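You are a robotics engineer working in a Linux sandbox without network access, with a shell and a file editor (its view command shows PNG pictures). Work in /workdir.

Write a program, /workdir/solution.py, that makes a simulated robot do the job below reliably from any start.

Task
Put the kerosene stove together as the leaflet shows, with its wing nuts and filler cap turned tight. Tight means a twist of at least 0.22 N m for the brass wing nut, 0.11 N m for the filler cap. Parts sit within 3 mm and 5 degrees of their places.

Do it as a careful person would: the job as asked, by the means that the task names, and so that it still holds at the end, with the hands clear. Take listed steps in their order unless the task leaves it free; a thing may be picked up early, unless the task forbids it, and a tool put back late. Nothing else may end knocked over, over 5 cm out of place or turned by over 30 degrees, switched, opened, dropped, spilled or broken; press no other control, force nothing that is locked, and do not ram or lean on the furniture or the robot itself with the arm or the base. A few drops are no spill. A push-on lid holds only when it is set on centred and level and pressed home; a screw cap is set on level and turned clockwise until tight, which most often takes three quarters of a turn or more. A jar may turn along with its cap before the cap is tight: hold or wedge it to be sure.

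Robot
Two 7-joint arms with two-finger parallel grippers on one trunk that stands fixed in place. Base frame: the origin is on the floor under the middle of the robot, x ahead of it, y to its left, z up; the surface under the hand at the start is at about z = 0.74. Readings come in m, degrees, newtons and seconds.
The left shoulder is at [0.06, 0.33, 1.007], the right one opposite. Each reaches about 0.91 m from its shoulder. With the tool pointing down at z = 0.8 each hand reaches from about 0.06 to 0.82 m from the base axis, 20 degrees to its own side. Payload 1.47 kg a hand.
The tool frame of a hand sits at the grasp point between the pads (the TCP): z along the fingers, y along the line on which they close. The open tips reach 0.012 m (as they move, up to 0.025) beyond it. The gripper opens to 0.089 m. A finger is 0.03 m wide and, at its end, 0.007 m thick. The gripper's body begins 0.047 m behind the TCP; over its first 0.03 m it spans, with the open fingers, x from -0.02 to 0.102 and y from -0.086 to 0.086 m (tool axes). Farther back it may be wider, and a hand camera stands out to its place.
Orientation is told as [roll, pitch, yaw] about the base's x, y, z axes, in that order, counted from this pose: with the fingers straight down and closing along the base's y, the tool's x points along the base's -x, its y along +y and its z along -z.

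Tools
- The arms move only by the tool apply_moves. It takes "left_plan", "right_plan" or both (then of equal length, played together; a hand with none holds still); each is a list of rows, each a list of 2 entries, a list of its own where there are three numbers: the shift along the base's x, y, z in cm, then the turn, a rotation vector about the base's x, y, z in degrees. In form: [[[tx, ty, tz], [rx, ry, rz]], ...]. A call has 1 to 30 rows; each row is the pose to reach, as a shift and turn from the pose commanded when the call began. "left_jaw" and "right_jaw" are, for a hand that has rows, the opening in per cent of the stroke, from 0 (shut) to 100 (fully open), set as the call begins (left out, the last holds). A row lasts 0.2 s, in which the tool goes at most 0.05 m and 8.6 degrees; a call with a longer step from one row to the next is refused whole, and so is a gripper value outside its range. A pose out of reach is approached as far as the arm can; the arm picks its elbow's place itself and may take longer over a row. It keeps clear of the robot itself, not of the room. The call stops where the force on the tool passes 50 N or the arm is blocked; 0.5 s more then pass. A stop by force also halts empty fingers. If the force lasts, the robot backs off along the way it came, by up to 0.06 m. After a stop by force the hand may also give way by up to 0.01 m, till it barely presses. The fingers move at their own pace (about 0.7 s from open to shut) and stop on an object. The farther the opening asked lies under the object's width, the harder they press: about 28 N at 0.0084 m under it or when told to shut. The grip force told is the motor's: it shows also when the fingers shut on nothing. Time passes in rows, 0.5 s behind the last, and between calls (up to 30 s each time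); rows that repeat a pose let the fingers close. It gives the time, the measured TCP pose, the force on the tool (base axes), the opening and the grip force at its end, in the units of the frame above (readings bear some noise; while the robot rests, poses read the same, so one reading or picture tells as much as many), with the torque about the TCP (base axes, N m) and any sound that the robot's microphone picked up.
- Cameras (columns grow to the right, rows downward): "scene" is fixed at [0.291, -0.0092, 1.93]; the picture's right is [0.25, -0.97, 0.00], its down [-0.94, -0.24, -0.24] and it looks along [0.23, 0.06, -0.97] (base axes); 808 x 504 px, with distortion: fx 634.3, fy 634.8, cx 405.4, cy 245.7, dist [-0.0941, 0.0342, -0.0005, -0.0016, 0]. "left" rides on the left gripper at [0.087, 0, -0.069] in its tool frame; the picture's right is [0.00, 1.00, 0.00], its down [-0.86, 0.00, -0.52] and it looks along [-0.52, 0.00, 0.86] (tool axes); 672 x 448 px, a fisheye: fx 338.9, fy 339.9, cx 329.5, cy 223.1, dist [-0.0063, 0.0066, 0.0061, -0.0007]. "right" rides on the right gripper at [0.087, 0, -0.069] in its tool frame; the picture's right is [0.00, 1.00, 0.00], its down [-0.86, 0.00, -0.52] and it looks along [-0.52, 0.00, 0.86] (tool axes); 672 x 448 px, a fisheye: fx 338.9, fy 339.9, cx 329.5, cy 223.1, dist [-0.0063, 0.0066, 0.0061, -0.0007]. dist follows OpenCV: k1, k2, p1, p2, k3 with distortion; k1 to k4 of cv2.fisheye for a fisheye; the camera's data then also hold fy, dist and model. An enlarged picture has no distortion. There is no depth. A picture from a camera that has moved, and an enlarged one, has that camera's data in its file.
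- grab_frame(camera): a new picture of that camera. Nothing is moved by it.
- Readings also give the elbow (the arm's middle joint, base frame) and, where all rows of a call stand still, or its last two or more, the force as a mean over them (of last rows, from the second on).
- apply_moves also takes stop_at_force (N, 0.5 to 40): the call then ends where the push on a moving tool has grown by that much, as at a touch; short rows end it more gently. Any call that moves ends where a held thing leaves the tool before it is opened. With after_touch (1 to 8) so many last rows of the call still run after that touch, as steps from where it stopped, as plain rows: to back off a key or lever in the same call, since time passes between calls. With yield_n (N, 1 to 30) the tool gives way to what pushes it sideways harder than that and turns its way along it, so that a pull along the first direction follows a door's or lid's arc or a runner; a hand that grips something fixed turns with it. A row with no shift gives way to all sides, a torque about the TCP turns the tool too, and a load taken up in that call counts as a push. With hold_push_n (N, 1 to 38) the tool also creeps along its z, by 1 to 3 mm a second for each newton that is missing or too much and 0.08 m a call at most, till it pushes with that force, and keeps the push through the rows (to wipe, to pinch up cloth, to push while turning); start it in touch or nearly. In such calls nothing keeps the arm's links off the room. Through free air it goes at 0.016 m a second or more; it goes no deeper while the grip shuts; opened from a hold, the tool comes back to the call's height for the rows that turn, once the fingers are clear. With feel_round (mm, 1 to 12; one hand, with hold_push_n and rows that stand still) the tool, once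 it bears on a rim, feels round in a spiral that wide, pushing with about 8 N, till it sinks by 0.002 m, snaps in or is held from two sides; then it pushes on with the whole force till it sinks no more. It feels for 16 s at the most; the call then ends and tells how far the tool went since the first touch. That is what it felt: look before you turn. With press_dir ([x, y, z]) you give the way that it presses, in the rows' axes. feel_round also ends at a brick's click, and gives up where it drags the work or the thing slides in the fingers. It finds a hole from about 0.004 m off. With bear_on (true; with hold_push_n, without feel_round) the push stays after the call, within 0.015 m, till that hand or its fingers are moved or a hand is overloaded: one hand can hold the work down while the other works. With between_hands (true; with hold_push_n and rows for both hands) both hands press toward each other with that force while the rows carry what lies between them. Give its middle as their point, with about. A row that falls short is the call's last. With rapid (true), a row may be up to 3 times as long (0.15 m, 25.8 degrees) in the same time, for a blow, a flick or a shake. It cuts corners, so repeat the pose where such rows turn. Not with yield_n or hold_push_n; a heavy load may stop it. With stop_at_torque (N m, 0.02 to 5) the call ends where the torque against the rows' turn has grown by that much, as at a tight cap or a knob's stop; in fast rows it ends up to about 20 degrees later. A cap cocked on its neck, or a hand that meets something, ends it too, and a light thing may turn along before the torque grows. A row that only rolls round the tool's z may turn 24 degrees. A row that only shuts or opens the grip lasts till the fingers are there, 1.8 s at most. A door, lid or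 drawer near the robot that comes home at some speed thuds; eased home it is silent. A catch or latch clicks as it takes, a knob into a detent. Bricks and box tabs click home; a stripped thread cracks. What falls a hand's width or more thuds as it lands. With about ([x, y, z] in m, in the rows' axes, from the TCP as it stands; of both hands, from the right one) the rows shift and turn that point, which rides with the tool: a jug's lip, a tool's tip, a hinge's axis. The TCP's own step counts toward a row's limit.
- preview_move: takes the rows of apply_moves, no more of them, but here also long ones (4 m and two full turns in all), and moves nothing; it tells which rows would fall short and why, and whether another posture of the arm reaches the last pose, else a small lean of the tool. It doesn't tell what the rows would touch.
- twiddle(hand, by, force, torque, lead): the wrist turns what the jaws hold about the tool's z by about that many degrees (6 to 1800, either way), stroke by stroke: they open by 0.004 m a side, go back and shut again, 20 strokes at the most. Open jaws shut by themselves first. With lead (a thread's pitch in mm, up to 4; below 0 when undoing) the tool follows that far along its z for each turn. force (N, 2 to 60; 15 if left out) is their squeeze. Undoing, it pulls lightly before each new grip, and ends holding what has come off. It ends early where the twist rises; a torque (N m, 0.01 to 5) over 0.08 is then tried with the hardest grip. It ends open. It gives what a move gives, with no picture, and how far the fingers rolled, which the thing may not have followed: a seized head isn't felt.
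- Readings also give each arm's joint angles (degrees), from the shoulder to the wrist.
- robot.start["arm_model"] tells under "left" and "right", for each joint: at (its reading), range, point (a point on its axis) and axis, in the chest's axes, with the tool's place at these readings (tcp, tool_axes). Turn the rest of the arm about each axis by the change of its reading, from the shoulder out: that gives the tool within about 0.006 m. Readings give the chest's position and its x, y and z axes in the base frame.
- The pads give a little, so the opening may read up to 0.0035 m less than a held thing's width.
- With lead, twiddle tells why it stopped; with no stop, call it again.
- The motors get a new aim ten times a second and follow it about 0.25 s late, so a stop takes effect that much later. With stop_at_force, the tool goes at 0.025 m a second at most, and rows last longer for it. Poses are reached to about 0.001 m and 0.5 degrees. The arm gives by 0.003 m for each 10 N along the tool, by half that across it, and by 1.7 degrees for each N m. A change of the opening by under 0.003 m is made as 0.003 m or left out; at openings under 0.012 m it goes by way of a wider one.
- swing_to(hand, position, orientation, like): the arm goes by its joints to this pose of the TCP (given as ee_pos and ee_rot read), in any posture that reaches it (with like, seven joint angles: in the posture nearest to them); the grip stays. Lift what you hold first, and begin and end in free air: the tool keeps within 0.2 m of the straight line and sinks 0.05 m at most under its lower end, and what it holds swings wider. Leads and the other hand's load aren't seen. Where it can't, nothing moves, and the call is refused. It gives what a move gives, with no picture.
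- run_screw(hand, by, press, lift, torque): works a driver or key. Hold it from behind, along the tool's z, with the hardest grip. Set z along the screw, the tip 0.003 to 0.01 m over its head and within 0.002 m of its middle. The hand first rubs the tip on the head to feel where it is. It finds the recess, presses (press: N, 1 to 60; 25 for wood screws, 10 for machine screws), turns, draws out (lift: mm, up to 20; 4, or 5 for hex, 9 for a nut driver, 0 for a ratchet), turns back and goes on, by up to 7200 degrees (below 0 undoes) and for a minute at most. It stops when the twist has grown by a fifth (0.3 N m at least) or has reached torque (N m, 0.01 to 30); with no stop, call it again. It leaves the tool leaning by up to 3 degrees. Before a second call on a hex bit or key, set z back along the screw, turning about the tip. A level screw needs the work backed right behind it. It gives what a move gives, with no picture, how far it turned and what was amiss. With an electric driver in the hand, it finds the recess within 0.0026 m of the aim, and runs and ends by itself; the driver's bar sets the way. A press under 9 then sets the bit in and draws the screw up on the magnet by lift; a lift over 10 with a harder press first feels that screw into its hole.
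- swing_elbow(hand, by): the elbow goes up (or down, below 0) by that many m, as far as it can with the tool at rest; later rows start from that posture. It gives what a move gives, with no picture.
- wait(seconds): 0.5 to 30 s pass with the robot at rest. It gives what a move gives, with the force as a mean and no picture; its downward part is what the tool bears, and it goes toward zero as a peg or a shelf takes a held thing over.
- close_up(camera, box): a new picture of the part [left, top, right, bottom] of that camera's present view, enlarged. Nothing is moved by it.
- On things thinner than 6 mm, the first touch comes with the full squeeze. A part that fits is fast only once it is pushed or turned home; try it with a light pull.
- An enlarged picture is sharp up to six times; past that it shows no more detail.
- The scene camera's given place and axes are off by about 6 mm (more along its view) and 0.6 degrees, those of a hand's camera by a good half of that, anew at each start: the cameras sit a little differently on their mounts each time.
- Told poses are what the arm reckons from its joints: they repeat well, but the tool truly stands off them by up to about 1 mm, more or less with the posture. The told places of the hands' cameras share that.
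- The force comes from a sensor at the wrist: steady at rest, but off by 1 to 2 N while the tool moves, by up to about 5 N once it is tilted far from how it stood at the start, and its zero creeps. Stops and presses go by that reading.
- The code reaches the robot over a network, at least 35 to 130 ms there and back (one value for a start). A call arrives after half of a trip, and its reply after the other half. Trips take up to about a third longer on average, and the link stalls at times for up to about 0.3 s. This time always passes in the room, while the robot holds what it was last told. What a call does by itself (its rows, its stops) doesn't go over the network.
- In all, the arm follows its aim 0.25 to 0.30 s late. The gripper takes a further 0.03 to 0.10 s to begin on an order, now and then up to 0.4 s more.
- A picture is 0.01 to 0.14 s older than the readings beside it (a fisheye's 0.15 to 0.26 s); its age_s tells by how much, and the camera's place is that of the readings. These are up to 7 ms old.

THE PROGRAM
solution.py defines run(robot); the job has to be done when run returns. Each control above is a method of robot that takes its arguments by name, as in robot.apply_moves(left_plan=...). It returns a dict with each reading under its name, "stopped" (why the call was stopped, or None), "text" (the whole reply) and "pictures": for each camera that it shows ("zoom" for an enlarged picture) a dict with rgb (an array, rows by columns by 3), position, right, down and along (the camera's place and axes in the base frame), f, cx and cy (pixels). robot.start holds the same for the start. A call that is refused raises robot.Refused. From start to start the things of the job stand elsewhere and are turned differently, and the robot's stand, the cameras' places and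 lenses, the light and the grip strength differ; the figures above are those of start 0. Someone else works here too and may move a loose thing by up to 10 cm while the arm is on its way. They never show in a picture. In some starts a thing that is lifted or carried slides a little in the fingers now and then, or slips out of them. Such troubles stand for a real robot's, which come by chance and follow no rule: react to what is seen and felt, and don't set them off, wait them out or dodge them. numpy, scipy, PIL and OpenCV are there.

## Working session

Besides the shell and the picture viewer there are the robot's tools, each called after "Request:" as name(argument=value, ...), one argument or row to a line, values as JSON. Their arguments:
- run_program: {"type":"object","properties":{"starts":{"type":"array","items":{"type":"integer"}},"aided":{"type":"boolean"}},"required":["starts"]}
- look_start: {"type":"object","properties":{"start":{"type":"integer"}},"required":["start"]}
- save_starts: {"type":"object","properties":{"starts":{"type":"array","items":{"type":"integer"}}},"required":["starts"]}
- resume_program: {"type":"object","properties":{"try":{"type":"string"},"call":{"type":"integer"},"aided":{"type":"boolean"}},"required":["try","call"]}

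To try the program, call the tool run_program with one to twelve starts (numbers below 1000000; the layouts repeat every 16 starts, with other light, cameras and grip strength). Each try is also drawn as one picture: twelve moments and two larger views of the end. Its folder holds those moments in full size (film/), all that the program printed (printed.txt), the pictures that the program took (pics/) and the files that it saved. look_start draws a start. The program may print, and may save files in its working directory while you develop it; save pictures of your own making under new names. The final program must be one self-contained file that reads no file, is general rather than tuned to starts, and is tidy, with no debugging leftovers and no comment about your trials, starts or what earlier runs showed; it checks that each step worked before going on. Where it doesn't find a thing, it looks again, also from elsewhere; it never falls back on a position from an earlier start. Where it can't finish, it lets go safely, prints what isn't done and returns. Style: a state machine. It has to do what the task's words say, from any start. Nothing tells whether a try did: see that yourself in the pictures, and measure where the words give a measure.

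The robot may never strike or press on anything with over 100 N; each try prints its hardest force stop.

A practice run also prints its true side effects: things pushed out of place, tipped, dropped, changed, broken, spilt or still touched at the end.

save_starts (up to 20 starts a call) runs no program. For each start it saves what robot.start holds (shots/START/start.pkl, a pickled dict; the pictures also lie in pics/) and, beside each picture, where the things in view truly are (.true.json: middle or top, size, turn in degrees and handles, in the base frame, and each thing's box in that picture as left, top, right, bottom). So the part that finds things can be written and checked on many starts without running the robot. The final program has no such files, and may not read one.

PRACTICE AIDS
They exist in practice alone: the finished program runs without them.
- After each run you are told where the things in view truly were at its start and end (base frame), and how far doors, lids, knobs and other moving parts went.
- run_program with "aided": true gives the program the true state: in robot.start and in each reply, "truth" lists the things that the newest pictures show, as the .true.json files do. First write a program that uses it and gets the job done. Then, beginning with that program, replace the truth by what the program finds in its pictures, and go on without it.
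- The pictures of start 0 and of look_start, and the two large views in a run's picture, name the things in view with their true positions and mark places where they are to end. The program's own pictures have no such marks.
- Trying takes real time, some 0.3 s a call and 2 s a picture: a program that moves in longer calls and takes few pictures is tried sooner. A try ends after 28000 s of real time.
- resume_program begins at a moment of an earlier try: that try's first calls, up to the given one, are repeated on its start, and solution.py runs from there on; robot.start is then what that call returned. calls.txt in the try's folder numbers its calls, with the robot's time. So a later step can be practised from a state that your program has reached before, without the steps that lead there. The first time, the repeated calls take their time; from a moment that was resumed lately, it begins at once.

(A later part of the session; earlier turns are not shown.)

Request:
run_program(
  starts=[125,126,127,128,129,130,131,132,133,134,135,136],
)

```text
start 125: the program ran to its end; ended at 1221 s after 714 calls; force stops 0; side effects: stove gauge on the floor; picture: runs/052_start125/film.png
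truly, at the start (base frame, m): stove tank middle [0.575, 0.05, 0.845], turned -90.0 degrees; stove wick middle [0.442, 0.409, 0.778], turned -95.0 degrees; stove wick middle [0.439, 0.377, 0.778], turned -95.0 degrees; stove wick middle [0.436, 0.346, 0.778], turned -95.0 degrees; stove wick middle [0.434, 0.314, 0.778], turned -95.0 degrees; stove wick middle [0.431, 0.282, 0.778], turned -95.0 degrees; stove wick middle [0.428, 0.25, 0.778], turned -95.0 degrees; fuel dipstick middle [0.375, 0.341, 0.746], turned -1.0 degrees; narrow flame sleeve middle [0.61, -0.355, 0.774], turned -68.0 degrees; flame spreader middle [0.635, -0.485, 0.754], turned 152.0 degrees; wide flame sleeve middle [0.429, -0.325, 0.779], turned -57.0 degrees; stove chimney middle [0.455, -0.149, 0.782], turned -95.0 degrees; stove top plate middle [0.626, 0.346, 0.746], turned -98.0 degrees; pan ring middle [0.665, -0.177, 0.76], turned -88.0 degrees; brass wing nut middle [0.427, 0.153, 0.749], turned 93.0 degrees; brass wing nut middle [0.426, 0.11, 0.749], turned 170.0 degrees
truly, at the end (base frame, m): stove tank middle [0.57, 0.059, 0.845], turned -87.0 degrees; stove wick middle [0.54, 0.075, 0.83], turned 153.0 degrees; stove wick middle [0.542, 0.041, 0.83], turned -177.0 degrees; stove wick middle [0.572, 0.025, 0.83], turned 94.0 degrees; stove wick middle [0.6, 0.044, 0.83], turned 152.0 degrees; stove wick middle [0.599, 0.078, 0.83], turned -147.0 degrees; stove wick middle [0.569, 0.093, 0.83], turned -89.0 degrees; narrow flame sleeve middle [0.61, -0.355, 0.774], turned -68.0 degrees; flame spreader middle [0.635, -0.485, 0.754], turned 152.0 degrees; wide flame sleeve middle [0.429, -0.325, 0.779], turned -57.0 degrees; stove chimney middle [0.455, -0.149, 0.782],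 turned -95.0 degrees; stove top plate middle [0.626, 0.346, 0.746], turned -98.0 degrees; pan ring middle [0.665, -0.177, 0.76], turned -88.0 degrees; brass wing nut middle [0.427, 0.153, 0.749], turned 93.0 degrees; brass wing nut middle [0.543, -0.277, 0.749], turned -30.0 degrees; brass wing nut middle [0.404, 0.001, 0.749], turned -118.0 degrees
Done: wick.
Done: wick.
Done: wick.
Done: wick.
Done: wick.
Done: wick.
Setback: the dipstick doesn't go into its place.
Setback: the dipstick doesn't go into its place.
Setback: the dipstick doesn't go into its place.
Setback: the dipstick doesn't go into its place.
Setback: the dipstick doesn't sit in its place.
Looking again for the dipstick.
Looking again for the dipstick.
Looking again for the dipstick.
Not done: dipstick, cap, narrow sleeve, spreader, wide sleeve, chimney, plate, nut, nut, nut, pan ring.

start 126: the program ran to its end; ended at 710 s after 500 calls; force stops 1, the hardest at 58 N; side effects: none; picture: runs/052_start126/film.png
truly, at the start (base frame, m): stove tank middle [0.653, 0.205, 0.845], turned -92.0 degrees; stove wick middle [0.411, 0.544, 0.778], turned -93.0 degrees; stove wick middle [0.409, 0.512, 0.778], turned -93.0 degrees; stove wick middle [0.408, 0.48, 0.778], turned -93.0 degrees; stove wick middle [0.406, 0.448, 0.778], turned -93.0 degrees; stove wick middle [0.405, 0.416, 0.778], turned -93.0 degrees; stove wick middle [0.403, 0.384, 0.778], turned -93.0 degrees; fuel dipstick middle [0.387, 0.653, 0.746], turned -76.0 degrees; narrow flame sleeve middle [0.557, -0.304, 0.774], turned -110.0 degrees; flame spreader middle [0.669, -0.261, 0.754], turned 165.0 degrees; wide flame sleeve middle [0.48, -0.134, 0.779], turned 87.0 degrees; stove chimney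 middle [0.434, 0.031, 0.782], turned -94.0 degrees; stove top plate middle [0.606, 0.599, 0.746], turned 174.0 degrees; pan ring middle [0.651, -0.026, 0.76], turned -93.0 degrees; brass wing nut middle [0.697, 0.365, 0.749], turned 173.0 degrees; brass wing nut middle [0.451, 0.18, 0.749], turned 140.0 degrees
truly, at the end (base frame, m): stove tank middle [0.545, 0.384, 0.851], turned -58.0 degrees; stove wick middle [0.529, 0.356, 0.834], turned -82.0 degrees; stove wick middle [0.563, 0.356, 0.835], turned -36.0 degrees; stove wick middle [0.579, 0.386, 0.837], turned 157.0 degrees; stove wick middle [0.385, 0.143, 0.77], turned -125.0 degrees; stove wick middle [0.38, 0.42, 0.778], turned -101.0 degrees; stove wick middle [0.374, 0.388, 0.778], turned -101.0 degrees; fuel dipstick middle [0.387, 0.653, 0.746], turned -76.0 degrees; narrow flame sleeve middle [0.557, -0.304, 0.774], turned -110.0 degrees; flame spreader middle [0.669, -0.261, 0.754], turned 165.0 degrees; wide flame sleeve middle [0.48, -0.134, 0.779], turned 87.0 degrees; stove chimney middle [0.434, 0.031, 0.782], turned -94.0 degrees; stove top plate middle [0.605, 0.601, 0.746], turned 173.0 degrees; pan ring middle [0.651, -0.026, 0.76], turned -93.0 degrees; brass wing nut middle [0.697, 0.365, 0.749], turned 173.0 degrees; brass wing nut middle [0.451, 0.18, 0.749], turned 140.0 degrees
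Setback: the tank isn't where it was.
Done: wick.
Setback: the tank isn't where it was.
Done: wick.
Done: wick.
Setback: the left hand was stopped on its way (stopped in row 22 (left hand): the force on the tool passed its limit at 58 N (the readings are from after the stop); the commanded pose is now the measured one).
The rack stands elsewhere now.
The cap stands elsewhere now.
Setback: the tank isn't where it was.
Setback: the wick doesn't go into its place.
Setback: the wick doesn't go into its place.
Setback: the wick doesn't go into its place.
Setback: the wick doesn't go into its place.
Setback: the wick doesn't go into its place.
Setback: the wick doesn't go into its place.
Not done: wick, wick, wick, dipstick, cap, narrow sleeve, spreader, wide sleeve, chimney, plate, nut, nut, nut, pan ring.

start 127: the program ran to its end; ended at 1361 s after 708 calls; force stops 0; side effects: none; picture: runs/052_start127/film.png
truly, at the start (base frame, m): stove tank middle [0.555, 0.099, 0.845], turned -94.0 degrees; stove wick middle [0.376, 0.454, 0.778], turned -90.0 degrees; stove wick middle [0.375, 0.422, 0.778], turned -90.0 degrees; stove wick middle [0.375, 0.39, 0.778], turned -90.0 degrees; stove wick middle [0.375, 0.358, 0.778], turned -90.0 degrees; stove wick middle [0.375, 0.326, 0.778], turned -90.0 degrees; stove wick middle [0.374, 0.294, 0.778], turned -90.0 degrees; fuel dipstick middle [0.318, 0.053, 0.746], turned -107.0 degrees; narrow flame sleeve middle [0.542, -0.413, 0.774], turned 172.0 degrees; flame spreader middle [0.427, -0.222, 0.754], turned 98.0 degrees; wide flame sleeve middle [0.42, -0.348, 0.779], turned -128.0 degrees; stove chimney middle [0.403, -0.1, 0.782], turned -90.0 degrees; stove top plate middle [0.579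, 0.406, 0.746], turned -68.0 degrees; pan ring middle [0.594, -0.149, 0.76], turned -92.0 degrees; brass wing nut middle [0.36, 0.182, 0.749], turned -176.0 degrees; brass wing nut middle [0.312, 0.343, 0.749], turned 98.0 degrees
truly, at the end (base frame, m): stove tank middle [0.555, 0.099, 0.845], turned -94.0 degrees; stove wick middle [0.553, 0.065, 0.83], turned -102.0 degrees; stove wick middle [0.585, 0.114, 0.83], turned 7.0 degrees; stove wick middle [0.557, 0.133, 0.83], turned -124.0 degrees; stove wick middle [0.527, 0.118, 0.83], turned 146.0 degrees; stove wick middle [0.524, 0.084, 0.83], turned 147.0 degrees; fuel dipstick middle [0.596, 0.015, 0.825], turned 176.0 degrees; narrow flame sleeve middle [0.555, 0.099, 0.872], turned 111.0 degrees; flame spreader middle [0.556, 0.099, 0.912], turned -146.0 degrees; wide flame sleeve middle [0.555, 0.099, 0.877], turned -176.0 degrees; stove chimney middle [0.554, 0.099, 0.88], turned 70.0 degrees; stove top plate middle [0.557, 0.099, 0.936], turned 146.0 degrees; pan ring middle [0.563, 0.093, 0.946], turned -40.0 degrees; brass wing nut middle [0.512, 0.185, 0.942], turned -80.0 degrees; brass wing nut middle [0.502, 0.019, 0.942], turned 30.0 degrees; brass wing nut middle [0.651, 0.093, 0.942], turned 170.0 degrees
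Done: wick.
Done: wick.
Done: wick.
Done: wick.
Done: wick.
Done: wick.
Done: dipstick.
Setback: the fingers didn't close on the cap as they should.
The cap stands elsewhere now.
Done: cap.
Done: narrow sleeve.
Done: spreader.
Done: wide sleeve.
Done: chimney.
Done: plate.
Done: nut.
Done: nut.
Done: nut.
Done: pan ring.
The stove is put together.

start 128: the program ran to its end; ended at 1514 s after 767 calls; force stops 0; side effects: none; picture: runs/052_start128/film.png
truly, at the start (base frame, m): stove tank middle [0.564, 0.18, 0.845], turned -74.0 degrees; stove wick middle [0.374, 0.5, 0.778], turned -93.0 degrees; stove wick middle [0.372, 0.468, 0.778], turned -93.0 degrees; stove wick middle [0.371, 0.436, 0.778], turned -93.0 degrees; stove wick middle [0.369, 0.404, 0.778], turned -93.0 degrees; stove wick middle [0.368, 0.372, 0.778], turned -93.0 degrees; stove wick middle [0.366, 0.34, 0.778], turned -93.0 degrees; fuel dipstick middle [0.347, 0.596, 0.746], turned -128.0 degrees; narrow flame sleeve middle [0.434, -0.197, 0.774], turned -118.0 degrees; flame spreader middle [0.531, -0.257, 0.754], turned 176.0 degrees; wide flame sleeve middle [0.505, -0.381, 0.779], turned 106.0 degrees; stove chimney middle [0.384, -0.048, 0.782], turned -88.0 degrees; stove top plate middle [0.565, 0.492, 0.746], turned 102.0 degrees; pan ring middle [0.605, -0.1, 0.76], turned -84.0 degrees; brass wing nut middle [0.392, 0.222, 0.749], turned -74.0 degrees; brass wing nut middle [0.366, 0.089, 0.749], turned -141.0 degrees
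truly, at the end (base frame, m): stove tank middle [0.564, 0.18, 0.845], turned -74.0 degrees; stove wick middle [0.573, 0.147, 0.83], turned 136.0 degrees; stove wick middle [0.555, 0.213, 0.83], turned -74.0 degrees; stove wick middle [0.531, 0.189, 0.83], turned 137.0 degrees; stove wick middle [0.54, 0.156, 0.83], turned 167.0 degrees; fuel dipstick middle [0.631, 0.114, 0.825], turned -178.0 degrees; narrow flame sleeve middle [0.565, 0.18, 0.872], turned 168.0 degrees; flame spreader middle [0.564, 0.181, 0.912], turned -63.0 degrees; wide flame sleeve middle [0.564, 0.18, 0.877], turned -162.0 degrees; stove chimney middle [0.565, 0.181, 0.88], turned -73.0 degrees; stove top plate middle [0.565, 0.18, 0.936], turned -74.0 degrees; pan ring middle [0.557, 0.178, 0.946], turned -164.0 degrees; brass wing nut middle [0.656, 0.207, 0.942], turned -178.0 degrees; brass wing nut middle [0.541, 0.087, 0.942], turned 49.0 degrees; brass wing nut middle [0.495, 0.247, 0.942], turned 101.0 degrees; filler cap middle [0.475, 0.155, 0.811], turned 104.0 degrees
Done: wick.
Done: wick.
Done: wick.
Done: wick.
Done: wick.
Done: wick.
Done: dipstick.
Done: cap.
Done: narrow sleeve.
Done: spreader.
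Done: wide sleeve.
Done: chimney.
Done: plate.
Done: nut.
Done: nut.
Done: nut.
Setback: the pan ring didn't come up with the hand.
Setback: the left hand was stopped on its way (stopped in row 8 (left hand): the held thing left the tool; the commanded pose is now the measured one).
Setback: the left hand has no free way.
Done: pan ring.
The stove is put together.

start 129: the program ran to its end; ended at 460 s after 238 calls; force stops 1, the hardest at 50 N; side effects: none; picture: runs/052_start129/film.png
truly, at the start (base frame, m): stove tank middle [0.411, 0.009, 0.845], turned -88.0 degrees; stove wick middle [0.299, 0.357, 0.778], turned -89.0 degrees; stove wick middle [0.299, 0.325, 0.778], turned -89.0 degrees; stove wick middle [0.299, 0.293, 0.778], turned -89.0 degrees; stove wick middle [0.3, 0.261, 0.778], turned -89.0 degrees; stove wick middle [0.3, 0.229, 0.778], turned -89.0 degrees; stove wick middle [0.3, 0.197, 0.778], turned -89.0 degrees; fuel dipstick middle [0.233, 0.414, 0.746], turned -82.0 degrees; narrow flame sleeve middle [0.406, -0.406, 0.774], turned 67.0 degrees; flame spreader middle [0.501, -0.43, 0.754], turned 51.0 degrees; wide flame sleeve middle [0.284, -0.437, 0.779], turned -92.0 degrees; stove chimney middle [0.301, -0.273, 0.782], turned -112.0 degrees; stove top plate middle [0.553, 0.31, 0.746], turned -166.0 degrees; pan ring middle [0.518, -0.229, 0.76], turned -84.0 degrees; brass wing nut middle [0.301, 0.428, 0.749], turned -2.0 degrees; brass wing nut middle [0.243, 0.109, 0.749], turned -87.0 degrees
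truly, at the end (base frame, m): stove tank middle [0.411, 0.009, 0.845], turned -88.0 degrees; stove wick middle [0.412, -0.025, 0.83], turned -118.0 degrees; stove wick middle [0.441, -0.007, 0.83], turned 152.0 degrees; stove wick middle [0.44, 0.026, 0.83], turned -29.0 degrees; stove wick middle [0.41, 0.043, 0.83], turned 92.0 degrees; stove wick middle [0.381, 0.025, 0.83], turned 92.0 degrees; stove wick middle [0.382, -0.009, 0.83], turned -149.0 degrees; fuel dipstick middle [0.369, 0.254, 0.746], turned 33.0 degrees; narrow flame sleeve middle [0.406, -0.406, 0.774], turned 67.0 degrees; flame spreader middle [0.501, -0.43, 0.754], turned 51.0 degrees; wide flame sleeve middle [0.284, -0.437, 0.779], turned -92.0 degrees; stove chimney middle [0.301, -0.273, 0.782], turned -112.0 degrees; stove top plate middle [0.553, 0.31, 0.746], turned -166.0 degrees; pan ring middle [0.518, -0.229, 0.76], turned -84.0 degrees; brass wing nut middle [0.301, 0.428, 0.749], turned -2.0 degrees; brass wing nut middle [0.243, 0.109, 0.749], turned -87.0 degrees
Done: wick.
Done: wick.
Done: wick.
Done: wick.
Done: wick.
Done: wick.
Setback: the fingers didn't close on the dipstick as they should.
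The dipstick stands elsewhere now.
Setback: the hand met something on its way down to the dipstick.
Setback: the hand met something on its way down to the dipstick.
Setback: the hand met something on its way down to the dipstick.
Setback: the hand met something on its way down to the dipstick.
Setback: the hand met something on its way down to the dipstick.
Setback: the hand met something on its way down to the dipstick.
Setback: the hand met something on its way down to the dipstick.
Not done: dipstick, cap, narrow sleeve, spreader, wide sleeve, chimney, plate, nut, nut, nut, pan ring.

start 130: the program ran to its end; ended at 1532 s after 783 calls; force stops 0; side effects: none; picture: runs/052_start130/film.png
truly, at the start (base frame, m): stove tank middle [0.638, 0.077, 0.845], turned 178.0 degrees; stove wick middle [0.441, 0.343, 0.778], turned -89.0 degrees; stove wick middle [0.441, 0.311, 0.778], turned -89.0 degrees; stove wick middle [0.442, 0.279, 0.778], turned -89.0 degrees; stove wick middle [0.443, 0.247, 0.778], turned -89.0 degrees; stove wick middle [0.443, 0.215, 0.778], turned -89.0 degrees; stove wick middle [0.444, 0.183, 0.778], turned -89.0 degrees; fuel dipstick middle [0.36, 0.344, 0.745], turned 79.0 degrees; narrow flame sleeve middle [0.561, -0.472, 0.774], turned 175.0 degrees; flame spreader middle [0.66, -0.419, 0.754], turned 173.0 degrees; wide flame sleeve middle [0.469, -0.335, 0.779], turned 19.0 degrees; stove chimney middle [0.42, -0.188, 0.782], turned 166.0 degrees; stove top plate middle [0.71, 0.405, 0.746], turned -116.0 degrees; pan ring middle [0.651, -0.25, 0.76], turned 6.0 degrees; brass wing nut middle [0.409, 0.017, 0.749], turned 39.0 degrees; brass wing nut middle [0.483, 0.007, 0.749], turned -67.0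 degrees
truly, at the end (base frame, m): stove tank middle [0.617, 0.103, 0.845], turned -177.0 degrees; stove wick middle [0.583, 0.102, 0.83], turned -27.0 degrees; stove wick middle [0.65, 0.105, 0.83], turned -12.0 degrees; stove wick middle [0.632, 0.133, 0.83], turned -130.0 degrees; stove wick middle [0.598, 0.132, 0.83], turned 108.0 degrees; fuel dipstick middle [0.537, 0.053, 0.825], turned 128.0 degrees; narrow flame sleeve middle [0.617, 0.103, 0.872], turned -47.0 degrees; flame spreader middle [0.617, 0.103, 0.912], turned -118.0 degrees; wide flame sleeve middle [0.616, 0.104, 0.877], turned 7.0 degrees; stove chimney middle [0.617, 0.103, 0.88], turned -146.0 degrees; stove top plate middle [0.616, 0.105, 0.936], turned 63.0 degrees; pan ring middle [0.608, 0.108, 0.946], turned 165.0 degrees; brass wing nut middle [0.531, 0.147, 0.942], turned 121.0 degrees; brass wing nut middle [0.621, 0.008, 0.942], turned -131.0 degrees; brass wing nut middle [0.697, 0.156, 0.942], turned -170.0 degrees; filler cap middle [0.612, 0.196, 0.811], turned -39.0 degrees
Setback: the tank wouldn't slide (it fell short).
Done: wick.
Done: wick.
Done: wick.
Done: wick.
Done: wick.
Done: wick.
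Done: dipstick.
Done: cap.
Done: narrow sleeve.
Setback: the right hand was stopped on its way (stopped in row 7 (right hand): the held thing left the tool; the commanded pose is now the measured one).
Done: spreader.
Done: wide sleeve.
Done: chimney.
Setback: the fingers didn't close on the nut as they should.
The nut stands elsewhere now.
Done: plate.
Done: nut.
Done: nut.
Done: nut.
Done: pan ring.
The stove is put together.

start 131: the program ran to its end; ended at 1514 s after 783 calls; force stops 0; side effects: none; picture: runs/052_start131/film.png
truly, at the start (base frame, m): stove tank middle [0.725, 0.15, 0.845], turned -90.0 degrees; stove wick middle [0.571, 0.518, 0.778], turned -80.0 degrees; stove wick middle [0.577, 0.487, 0.778], turned -80.0 degrees; stove wick middle [0.583, 0.455, 0.778], turned -80.0 degrees; stove wick middle [0.588, 0.424, 0.778], turned -80.0 degrees; stove wick middle [0.594, 0.392, 0.778], turned -80.0 degrees; stove wick middle [0.6, 0.361, 0.778], turned -80.0 degrees; fuel dipstick middle [0.707, 0.34, 0.746], turned -172.0 degrees; narrow flame sleeve middle [0.627, -0.342, 0.774], turned 107.0 degrees; flame spreader middle [0.779, -0.343, 0.754], turned 126.0 degrees; wide flame sleeve middle [0.614, -0.222, 0.779], turned 15.0 degrees; stove chimney middle [0.607, -0.067, 0.782], turned -82.0 degrees; stove top plate middle [0.787, 0.519, 0.746], turned -178.0 degrees; pan ring middle [0.814, -0.117, 0.76], turned -94.0 degrees; brass wing nut middle [0.84, 0.329, 0.749], turned -114.0 degrees; brass wing nut middle [0.558, 0.276, 0.749], turned -145.0 degrees
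truly, at the end (base frame, m): stove tank middle [0.604, 0.157, 0.845], turned -89.0 degrees; stove wick middle [0.604, 0.123, 0.83], turned -88.0 degrees; stove wick middle [0.633, 0.14, 0.83], turned 149.0 degrees; stove wick middle [0.633, 0.174, 0.83], turned -146.0 degrees; stove wick middle [0.603, 0.191, 0.83], turned -89.0 degrees; stove wick middle [0.574, 0.173, 0.83], turned 152.0 degrees; stove wick middle [0.575, 0.139, 0.83], turned -149.0 degrees; fuel dipstick middle [0.652, 0.076, 0.825], turned 166.0 degrees; narrow flame sleeve middle [0.603, 0.157, 0.872], turned 48.0 degrees; flame spreader middle [0.604, 0.158, 0.912], turned 143.0 degrees; wide flame sleeve middle [0.604, 0.157, 0.877], turned 116.0 degrees; stove chimney middle [0.604, 0.158, 0.88], turned -142.0 degrees; stove top plate middle [0.603, 0.156, 0.936], turned 151.0 degrees; pan ring middle [0.61, 0.15, 0.946], turned -35.0 degrees; brass wing nut middle [0.7, 0.158, 0.942], turned -132.0 degrees; brass wing nut middle [0.555, 0.239, 0.942], turned -37.0 degrees
Done: wick.
Done: wick.
Done: wick.
Done: wick.
Done: wick.
Done: wick.
Done: dipstick.
Done: cap.
Done: narrow sleeve.
Done: spreader.
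Done: wide sleeve.
Done: chimney.
Done: plate.
Done: nut.
Done: nut.
Done: nut.
Done: pan ring.
The stove is put together.

start 132: the program ran to its end; ended at 1522 s after 752 calls; force stops 0; side effects: none; picture: runs/052_start132/film.png
truly, at the start (base frame, m): stove tank middle [0.498, 0.05, 0.845], turned -94.0 degrees; stove wick middle [0.341, 0.406, 0.778], turned -88.0 degrees; stove wick middle [0.342, 0.374, 0.778], turned -88.0 degrees; stove wick middle [0.343, 0.342, 0.778], turned -88.0 degrees; stove wick middle [0.344, 0.31, 0.778], turned -88.0 degrees; stove wick middle [0.345, 0.278, 0.778], turned -88.0 degrees; stove wick middle [0.346, 0.246, 0.778], turned -88.0 degrees; fuel dipstick middle [0.312, 0.467, 0.746], turned 71.0 degrees; narrow flame sleeve middle [0.463, -0.431, 0.774], turned 41.0 degrees; flame spreader middle [0.551, -0.403, 0.754], turned 112.0 degrees; wide flame sleeve middle [0.342, -0.399, 0.779], turned 42.0 degrees; stove chimney middle [0.335, -0.161, 0.782], turned -95.0 degrees; stove top plate middle [0.583, 0.352, 0.746], turned -77.0 degrees; pan ring middle [0.552, -0.216, 0.76], turned -95.0 degrees; brass wing nut middle [0.409, 0.457, 0.749], turned -62.0 degrees; brass wing nut middle [0.33, 0.099, 0.749], turned 156.0 degrees
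truly, at the end (base frame, m): stove tank middle [0.498, 0.05, 0.845], turned -94.0 degrees; stove wick middle [0.496, 0.016, 0.83], turned 77.0 degrees; stove wick middle [0.526, 0.032, 0.83], turned -19.0 degrees; stove wick middle [0.528, 0.065, 0.83], turned 14.0 degrees; stove wick middle [0.5, 0.084, 0.83], turned 54.0 degrees; stove wick middle [0.47, 0.069, 0.83], turned 86.0 degrees; fuel dipstick middle [0.54, -0.034, 0.825], turned 176.0 degrees; narrow flame sleeve middle [0.498, 0.05, 0.872], turned -23.0 degrees; flame spreader middle [0.498, 0.049, 0.912], turned 63.0 degrees; wide flame sleeve middle [0.498, 0.051, 0.877], turned -155.0 degrees; stove chimney middle [0.498, 0.05, 0.88], turned 52.0 degrees; stove top plate middle [0.499, 0.05, 0.936], turned 146.0 degrees; pan ring middle [0.506, 0.045, 0.946], turned -39.0 degrees; brass wing nut middle [0.455, 0.136, 0.942], turned 101.0 degrees; brass wing nut middle [0.594, 0.044, 0.942], turned -20.0 degrees; brass wing nut middle [0.445, -0.03, 0.942], turned -144.0 degrees
Done: wick.
Setback: swing_to was refused: it found no way there; nothing moved.
Setback: swing_to was refused: it found no way there; nothing moved.
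Done: wick.
Done: wick.
Done: wick.
Done: wick.
Done: wick.
Done: dipstick.
Done: cap.
Done: narrow sleeve.
Done: spreader.
Done: wide sleeve.
Done: chimney.
Done: plate.
Done: nut.
Done: nut.
Done: nut.
Done: pan ring.
The stove is put together.

start 133: the program ran to its end; ended at 1434 s after 736 calls; force stops 0; side effects: none; picture: runs/052_start133/film.png
truly, at the start (base frame, m): stove tank middle [0.482, 0.057, 0.845], turned -90.0 degrees; stove wick middle [0.335, 0.479, 0.778], turned -82.0 degrees; stove wick middle [0.34, 0.448, 0.778], turned -82.0 degrees; stove wick middle [0.344, 0.416, 0.778], turned -82.0 degrees; stove wick middle [0.349, 0.384, 0.778], turned -82.0 degrees; stove wick middle [0.353, 0.353, 0.778], turned -82.0 degrees; stove wick middle [0.358, 0.321, 0.778], turned -82.0 degrees; fuel dipstick middle [0.325, 0.311, 0.746], turned -170.0 degrees; narrow flame sleeve middle [0.438, -0.412, 0.774], turned -22.0 degrees; flame spreader middle [0.543, -0.424, 0.754], turned 110.0 degrees; wide flame sleeve middle [0.324, -0.384, 0.779], turned -16.0 degrees; stove chimney middle [0.342, -0.165, 0.782], turned -92.0 degrees; stove top plate middle [0.552, 0.33, 0.746], turned 93.0 degrees; pan ring middle [0.548, -0.227, 0.76], turned -102.0 degrees; brass wing nut middle [0.283, 0.192, 0.749], turned -19.0 degrees; brass wing nut middle [0.318, -0.029, 0.749], turned 110.0 degrees
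truly, at the end (base frame, m): stove tank middle [0.482, 0.057, 0.845], turned -90.0 degrees; stove wick middle [0.482, 0.091, 0.83], turned 100.0 degrees; stove wick middle [0.453, 0.073, 0.83], turned 150.0 degrees; stove wick middle [0.453, 0.04, 0.83], turned 165.0 degrees; fuel dipstick middle [0.529, -0.025, 0.825], turned 105.0 degrees; narrow flame sleeve middle [0.482, 0.057, 0.872], turned -6.0 degrees; flame spreader middle [0.481, 0.058, 0.912], turned -96.0 degrees; wide flame sleeve middle [0.482, 0.057, 0.877], turned -46.0 degrees; stove chimney middle [0.482, 0.056, 0.88], turned -121.0 degrees; stove top plate middle [0.481, 0.058, 0.936], turned 150.0 degrees; pan ring middle [0.478, 0.066, 0.946], turned 108.0 degrees; brass wing nut middle [0.434, -0.027, 0.942], turned -144.0 degrees; brass wing nut middle [0.578, 0.057, 0.942], turned 158.0 degrees; brass wing nut middle [0.434, 0.14, 0.942], turned -80.0 degrees; filler cap middle [0.389, 0.057, 0.811], turned 1.0 degrees; wick block middle [0.383, 0.395, 0.755], turned -82.0 degrees
Done: wick.
Done: wick.
Done: wick.
Done: wick.
Done: wick.
Done: wick.
Done: dipstick.
Done: cap.
Done: narrow sleeve.
Done: spreader.
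Done: wide sleeve.
Done: chimney.
Done: plate.
Done: nut.
Done: nut.
Done: nut.
Done: pan ring.
The stove is put together.

start 134: the program ran to its end; ended at 1552 s after 829 calls; force stops 0; side effects: none; picture: runs/052_start134/film.png
truly, at the start (base frame, m): stove tank middle [0.59, 0.129, 0.845], turned -90.0 degrees; stove wick middle [0.426, 0.47, 0.778], turned -94.0 degrees; stove wick middle [0.423, 0.438, 0.778], turned -94.0 degrees; stove wick middle [0.421, 0.406, 0.778], turned -94.0 degrees; stove wick middle [0.418, 0.374, 0.778], turned -94.0 degrees; stove wick middle [0.416, 0.342, 0.778], turned -94.0 degrees; stove wick middle [0.413, 0.311, 0.778], turned -94.0 degrees; fuel dipstick middle [0.455, 0.435, 0.746], turned 164.0 degrees; narrow flame sleeve middle [0.543, -0.365, 0.774], turned -111.0 degrees; flame spreader middle [0.698, -0.393, 0.754], turned -163.0 degrees; wide flame sleeve middle [0.465, -0.256, 0.779], turned -78.0 degrees; stove chimney middle [0.432, -0.109, 0.782], turned -85.0 degrees; stove top plate middle [0.66, 0.447, 0.746], turned -114.0 degrees; pan ring middle [0.656, -0.182, 0.76], turned -101.0 degrees; brass wing nut middle [0.41, 0.198, 0.749], turned -52.0 degrees; brass wing nut middle [0.39, 0.122, 0.749], turned 37.0 degrees
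truly, at the end (base frame, m): stove tank middle [0.588, 0.129, 0.845], turned -89.0 degrees; stove wick middle [0.618, 0.112, 0.83], turned 165.0 degrees; stove wick middle [0.617, 0.146, 0.83], turned 17.0 degrees; stove wick middle [0.588, 0.162, 0.83], turned -59.0 degrees; stove wick middle [0.558, 0.146, 0.83], turned 160.0 degrees; fuel dipstick middle [0.636, 0.048, 0.825], turned 136.0 degrees; narrow flame sleeve middle [0.588, 0.128, 0.872], turned -157.0 degrees; flame spreader middle [0.588, 0.129, 0.912], turned -28.0 degrees; wide flame sleeve middle [0.588, 0.128, 0.877], turned -153.0 degrees; stove chimney middle [0.588, 0.128, 0.88], turned 36.0 degrees; stove top plate middle [0.588, 0.127, 0.936], turned 151.0 degrees; pan ring middle [0.595, 0.122, 0.946], turned -35.0 degrees; brass wing nut middle [0.541, 0.045, 0.942], turned -146.0 degrees; brass wing nut middle [0.684, 0.13, 0.942], turned 163.0 degrees; brass wing nut middle [0.539, 0.211, 0.942], turned 105.0 degrees; filler cap middle [0.495, 0.128, 0.811], turned -99.0 degrees
Done: wick.
Done: wick.
Done: wick.
Done: wick.
Done: wick.
Done: wick.
Done: dipstick.
Done: cap.
Setback: the fingers didn't close on the narrow sleeve as they should.
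The narrow sleeve stands elsewhere now.
Done: narrow sleeve.
Done: spreader.
Done: wide sleeve.
Done: chimney.
Setback: the right hand was stopped while lining up.
Setback: the plate doesn't go into its place.
Done: plate.
Done: nut.
Done: nut.
Done: nut.
Done: pan ring.
The stove is put together.

start 135: the program ran to its end; ended at 1483 s after 779 calls; force stops 0; side effects: none; picture: runs/052_start135/film.png
truly, at the start (base frame, m): stove tank middle [0.625, 0.05, 0.845], turned -90.0 degrees; stove wick middle [0.503, 0.401, 0.778], turned -91.0 degrees; stove wick middle [0.502, 0.369, 0.778], turned -91.0 degrees; stove wick middle [0.502, 0.337, 0.778], turned -91.0 degrees; stove wick middle [0.501, 0.305, 0.778], turned -91.0 degrees; stove wick middle [0.5, 0.273, 0.778], turned -91.0 degrees; stove wick middle [0.499, 0.241, 0.778], turned -91.0 degrees; fuel dipstick middle [0.424, 0.472, 0.746], turned -138.0 degrees; narrow flame sleeve middle [0.773, -0.458, 0.774], turned 50.0 degrees; flame spreader middle [0.593, -0.445, 0.754], turned -96.0 degrees; wide flame sleeve middle [0.515, -0.323, 0.779], turned 160.0 degrees; stove chimney middle [0.503, -0.15, 0.782], turned -90.0 degrees; stove top plate middle [0.698, 0.352, 0.746], turned 163.0 degrees; pan ring middle [0.705, -0.215, 0.76], turned -80.0 degrees; brass wing nut middle [0.428, 0.177, 0.749], turned 95.0 degrees; brass wing nut middle [0.473, 0.127, 0.749], turned -39.0 degrees
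truly, at the end (base frame, m): stove tank middle [0.563, 0.051, 0.845], turned -91.0 degrees; stove wick middle [0.562, 0.016, 0.83], turned 89.0 degrees; stove wick middle [0.592, 0.033, 0.83], turned 148.0 degrees; stove wick middle [0.592, 0.067, 0.83], turned 15.0 degrees; stove wick middle [0.563, 0.085, 0.83], turned -90.0 degrees; stove wick middle [0.533, 0.068, 0.83], turned 152.0 degrees; fuel dipstick middle [0.609, -0.032, 0.825], turned 135.0 degrees; narrow flame sleeve middle [0.562, 0.051, 0.872], turned 35.0 degrees; flame spreader middle [0.562, 0.05, 0.912], turned -52.0 degrees; wide flame sleeve middle [0.562, 0.05, 0.877], turned -172.0 degrees; stove chimney middle [0.563, 0.051, 0.88], turned -61.0 degrees; stove top plate middle [0.563, 0.05, 0.936], turned 149.0 degrees; pan ring middle [0.559, 0.042, 0.946], turned -107.0 degrees; brass wing nut middle [0.514, -0.032, 0.942], turned 42.0 degrees; brass wing nut middle [0.659, 0.049, 0.942], turned 163.0 degrees; brass wing nut middle [0.516, 0.134, 0.942], turned 102.0 degrees
Done: wick.
Done: wick.
Done: wick.
Done: wick.
Done: wick.
Done: wick.
Done: dipstick.
Done: cap.
Done: narrow sleeve.
Done: spreader.
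Done: wide sleeve.
Done: chimney.
Setback: the plate wouldn't slide (stopped in row 8 (left hand): the held thing left the tool; the commanded pose is now the measured one).
Done: plate.
Done: nut.
Done: nut.
Done: nut.
Done: pan ring.
The stove is put together.

start 136: the program ran to its end; ended at 1432 s after 723 calls; force stops 0; side effects: none; picture: runs/052_start136/film.png
truly, at the start (base frame, m): stove tank middle [0.505, 0.015, 0.845], turned -89.0 degrees; stove wick middle [0.376, 0.421, 0.778], turned -81.0 degrees; stove wick middle [0.381, 0.39, 0.778], turned -81.0 degrees; stove wick middle [0.385, 0.358, 0.778], turned -81.0 degrees; stove wick middle [0.39, 0.327, 0.778], turned -81.0 degrees; stove wick middle [0.395, 0.295, 0.778], turned -81.0 degrees; stove wick middle [0.4, 0.263, 0.778], turned -81.0 degrees; fuel dipstick middle [0.332, 0.453, 0.746], turned 117.0 degrees; narrow flame sleeve middle [0.397, -0.494, 0.774], turned -129.0 degrees; flame spreader middle [0.617, -0.436, 0.754], turned -27.0 degrees; wide flame sleeve middle [0.408, -0.353, 0.779], turned -80.0 degrees; stove chimney middle [0.386, -0.186, 0.782], turned -89.0 degrees; stove top plate middle [0.617, 0.37, 0.746], turned -119.0 degrees; pan ring middle [0.594, -0.24, 0.76], turned -98.0 degrees; brass wing nut middle [0.342, -0.086, 0.749], turned -64.0 degrees; brass wing nut middle [0.314, 0.25, 0.749], turned 94.0 degrees
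truly, at the end (base frame, m): stove tank middle [0.505, 0.015, 0.845], turned -89.0 degrees; stove wick middle [0.505, -0.02, 0.83], turned -119.0 degrees; stove wick middle [0.535, -0.002, 0.83], turned 164.0 degrees; stove wick middle [0.534, 0.032, 0.83], turned -179.0 degrees; stove wick middle [0.505, 0.049, 0.83], turned 91.0 degrees; stove wick middle [0.475, 0.031, 0.83], turned 151.0 degrees; stove wick middle [0.476, -0.002, 0.83], turned -150.0 degrees; fuel dipstick middle [0.553, -0.067, 0.825], turned -164.0 degrees; narrow flame sleeve middle [0.505, 0.014, 0.872], turned -169.0 degrees; flame spreader middle [0.505, 0.014, 0.912], turned 33.0 degrees; wide flame sleeve middle [0.505, 0.014, 0.877], turned -62.0 degrees; stove chimney middle [0.505, 0.015, 0.88], turned 31.0 degrees; stove top plate middle [0.504, 0.014, 0.936], turned 150.0 degrees; pan ring middle [0.495, 0.014, 0.946], turned -179.0 degrees; brass wing nut middle [0.456, 0.097, 0.942], turned 103.0 degrees; brass wing nut middle [0.458, -0.069, 0.942], turned 35.0 degrees
Done: wick.
Done: wick.
Done: wick.
Done: wick.
Done: wick.
Done: wick.
Done: dipstick.
Done: cap.
Setback: the fingers didn't close on the narrow sleeve as they should.
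The narrow sleeve stands elsewhere now.
Done: narrow sleeve.
Done: spreader.
Done: wide sleeve.
Done: chimney.
Done: plate.
Done: nut.
Done: nut.
Done: nut.
Done: pan ring.
The stove is put together.
```

```bash
cd /workdir; for d in runs/051_* runs/052_*; do cp -al $d/pics $d/kept; done; ls runs/052_start126/pics | wc -l; ls runs/052_start126/pics | head -5; ls runs/052_start126/pics | tail -5; grep -n "stopped" runs/052_start126/calls.txt | head; sed -n 1,5p runs/052_start126/calls.txt | cut -c1-300; cat dev/hooks.py
```

```text
146
000_left.json
000_left.png
000_right.json
000_right.png
000_scene.json
487_left.png
489_zoom.json
489_zoom.png
539_zoom.json
539_zoom.png
1 1.4 s apply_moves
2 2.8 s apply_moves
3 6.7 s swing_to
4 10.2 s swing_to
5 11.5 s swing_to


# ---- development hooks
import pickle as _pk, time as _time, sys as _sys, os as _os, builtins as _bi, traceback as _tb
np.set_printoptions(precision=4,suppress=True,linewidth=170)
_log=open('log.txt','w',buffering=1); _n=[0]; _t0=_time.time(); _B=[None]
def log(*a): _bi.print(*a,file=_log)
def print(*a):
    log('>>',*a)
    if not a[0].startswith('Done'): _bi.print(f'#{_n[0]}',*a)
def mm(p): return (np.asarray(p)*1000).round(1)
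_call=Link.call
def _f(v,d=1,k=1): return ','.join(f'{x*k:.{d}f}' for x in v)
def _logged(self,control,**k):
    r=_call(self,control,**k); _n[0]+=1
    if control in('grab_frame','close_up'): return r
    side='left' if 'left_plan' in k or k.get('hand')=='left' else 'right' if 'right_plan' in k or k.get('hand')=='right' else getattr(self,'side','left'); self.side=side
    g=lambda n:r.get(f'{side}_{n}')
    opts=' '.join(f"{a.split('_')[-1]}={b:.3g}" if isinstance(b,float) else f"{a.split('_')[-1]}={b}" for a,b in k.items() if 'plan' not in a and a not in('like','position','orientation','hand'))
    st=(r['stopped'] or ''); st=st.split('): ')[-1][:26] if st else ''
    log(f"#{_n[0]} t{r['time']:.0f} {side[0]}{len(k.get(side+'_plan',[])) or control} {opts} P{_f(g('ee_pos'),1,1000)} R{_f(g('ee_rot'))} F{_f(g('ft_force'))} T{_f(g('wrist_torque'),2)} w{g('width')*1000:.1f}/{g('grip_force'):.0f} {st}",*['SOUND '+l[:90] for l in r['text'].splitlines() if any(w in l.lower() for w in ('sound','heard','thud','crack','click','microph'))],'| q',_f(g('joint angles'),0))
    return r
Link.call=_logged
def overlay(name,v,things,others=(),scale=1):
    im=cv2.resize(v.rgb,None,fx=scale,fy=scale,interpolation=cv2.INTER_CUBIC)
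    for t in things:
        e=v.visible_edges(t,[o for o in others if o is not t])
        for u in v.project(carry(t.pose,e[:,:3])): cv2.circle(im,tuple((((u+0.5)*scale-0.5)*16).round().astype(int).tolist()),12,(0,255,255),-1,cv2.LINE_AA,4)
    cv2.imwrite(f'o{_n[0]:04d}_{name.replace(" ","_")}.jpg',im[...,::-1])
class _P(_pk.Pickler):
    def persistent_id(s,o):
        if isinstance(o,type) and globals().get(o.__name__) is o and o.__module__==Link.__module__: return ('c',o.__name__)
        if isinstance(o,Shape):
            for k,v in SHAPES.items():
                if v is o: return ('s',k)
        if isinstance(o,Seat) and o in LEAFLET+[ON_THE_TABLE]: return ('l',(LEAFLET+[ON_THE_TABLE]).index(o))
        if o is s.robot: return ('r',0)
        if isinstance(o,np.ndarray) and o.size>50000: return ('n',0)
class _U(_pk.Unpickler):
    def persistent_load(s,p): return globals()[p[1]] if p[0]=='c' else SHAPES[p[1]] if p[0]=='s' else (LEAFLET+[ON_THE_TABLE])[p[1]] if p[0]=='l' else None if p[0]=='n' else s.robot
def save(b,name):
    with open(f'{name}.pkl','wb') as f:
        p=_P(f); p.robot=b.link.robot; p.dump((b,_n[0]))
def restore(path,robot):
    u=_U(open('/workdir/runs/'+path+'.pkl','rb')); u.robot=robot
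    b,_n[0]=u.load(); b.link.readings.update(robot.start); _B[0]=b
    for a in b.arms:
        if length(a.aim[:3,3]-a.pose[:3,3])>0.003: log('REPLAY DIVERGED',desc(a.aim),desc(a.pose)); a.aim=a.pose
    return b
def desc(p): return f"[{_f(p[:3,3],1,1000)} | {_f(Rotation.from_matrix(p[:3,:3]).as_euler('xyz',degrees=True))}]"
Match.__repr__=lambda m:f'M({m.share:.2f},{m.count})'
def shot(a,name,half=0.045,z=0.02):
    v=a.look(carry(a.pose,np.array([[0,-half,z],[0,half,z]]))); cv2.imwrite(f's{_n[0]:04d}_{name}.jpg',v.rgb[...,::-1]); return v
def _state(name):
    f=getattr(Builder,name)
    def g(self):
        _B[0]=self; c=_time.process_time()
        if name=='plan': save(self,f'p{_n[0]:04d}')
        log('==',name,self.seats[0].kind if self.seats else '',f'real {_time.time()-_t0:.0f}')
        r=f(self); e=self.errand
        if name=='plan' and r is State.FETCH: log('  errand',e.thing.kind,e.arm.side,'seat' if e.seat is not ON_THE_TABLE else 'RELAY '+desc(e.goal),f'{e.effort:.1f}',_f(tool_angles(e.thing.pose@e.grip.pose),0),'->',_f(tool_angles(self.target@e.grip.pose),0),f'cpu {_time.process_time()-c:.0f}')
        return r
    setattr(Builder,name,g)
for _s in State:
    if _s is not State.END: _state(_s.value)
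_depth=[0]; _solve=solve; _x=[None]
def solve(*a):
    r=_solve(*a); _x[0]=r[0]; return r
def _traced(name):
    f=globals()[name]
    def g(thing,*a,**k):
        _depth[0]+=1
        try: r=f(thing,*a,**k)
        finally: _depth[0]-=1
        if _depth[0]: return r
        try:
            who=_sys._getframe(1).f_code.co_name
            if who=='locate': who=_sys._getframe(2).f_code.co_name
            if name=='search': log('  search',who,thing,a[0].slant,[(round(s,2),desc(t.pose)) for s,t in r])
            elif name=='fit_mount': log('  mount',desc(r[0]),desc(r[1]),r[2])
            elif name=='wicks_in': log('  wicks',[_f(w.position[:2],0,1000) for w in r])
            else:
                views=a[1] if name=='best_fit' else [a[1]] if name=='search_stove' else [a[0]] if name in('find_held','find_exactly') else a[0]; d=step_between(thing.pose,r[0]); R=np.eye(3)
                if who=='look_at_load': R=views[0].hand.pose[:3,:3]
                log(f'  {name} {who} {thing.kind} {r[1]} d{_f(d[0]@R,1,1000)} r{_f(d[1]@R)} s{_x[0][6]*100:.1f}')
                if views and (who!='review' or r[1].share<SEEN): overlay(f'{who}_{thing.kind}',views[0],[thing.at(r[0])],[o for o in _B[0].bench.things if o is not thing and not(thing.kind==o.kind and thing.kind in('tank','rack','plate')) and not(thing.shape is not SHAPES[thing.kind] and o in _B[0].bench.holders)])
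        except Exception as x: log('HOOK ERROR',name,repr(x))
        return r
    globals()[name]=g
for _s in ('fit','best_fit','fit_at_rest','find_exactly','find_askew','find_near','find_lie','find_held','search_stove','search','fit_mount','wicks_in'): _traced(_s)
```

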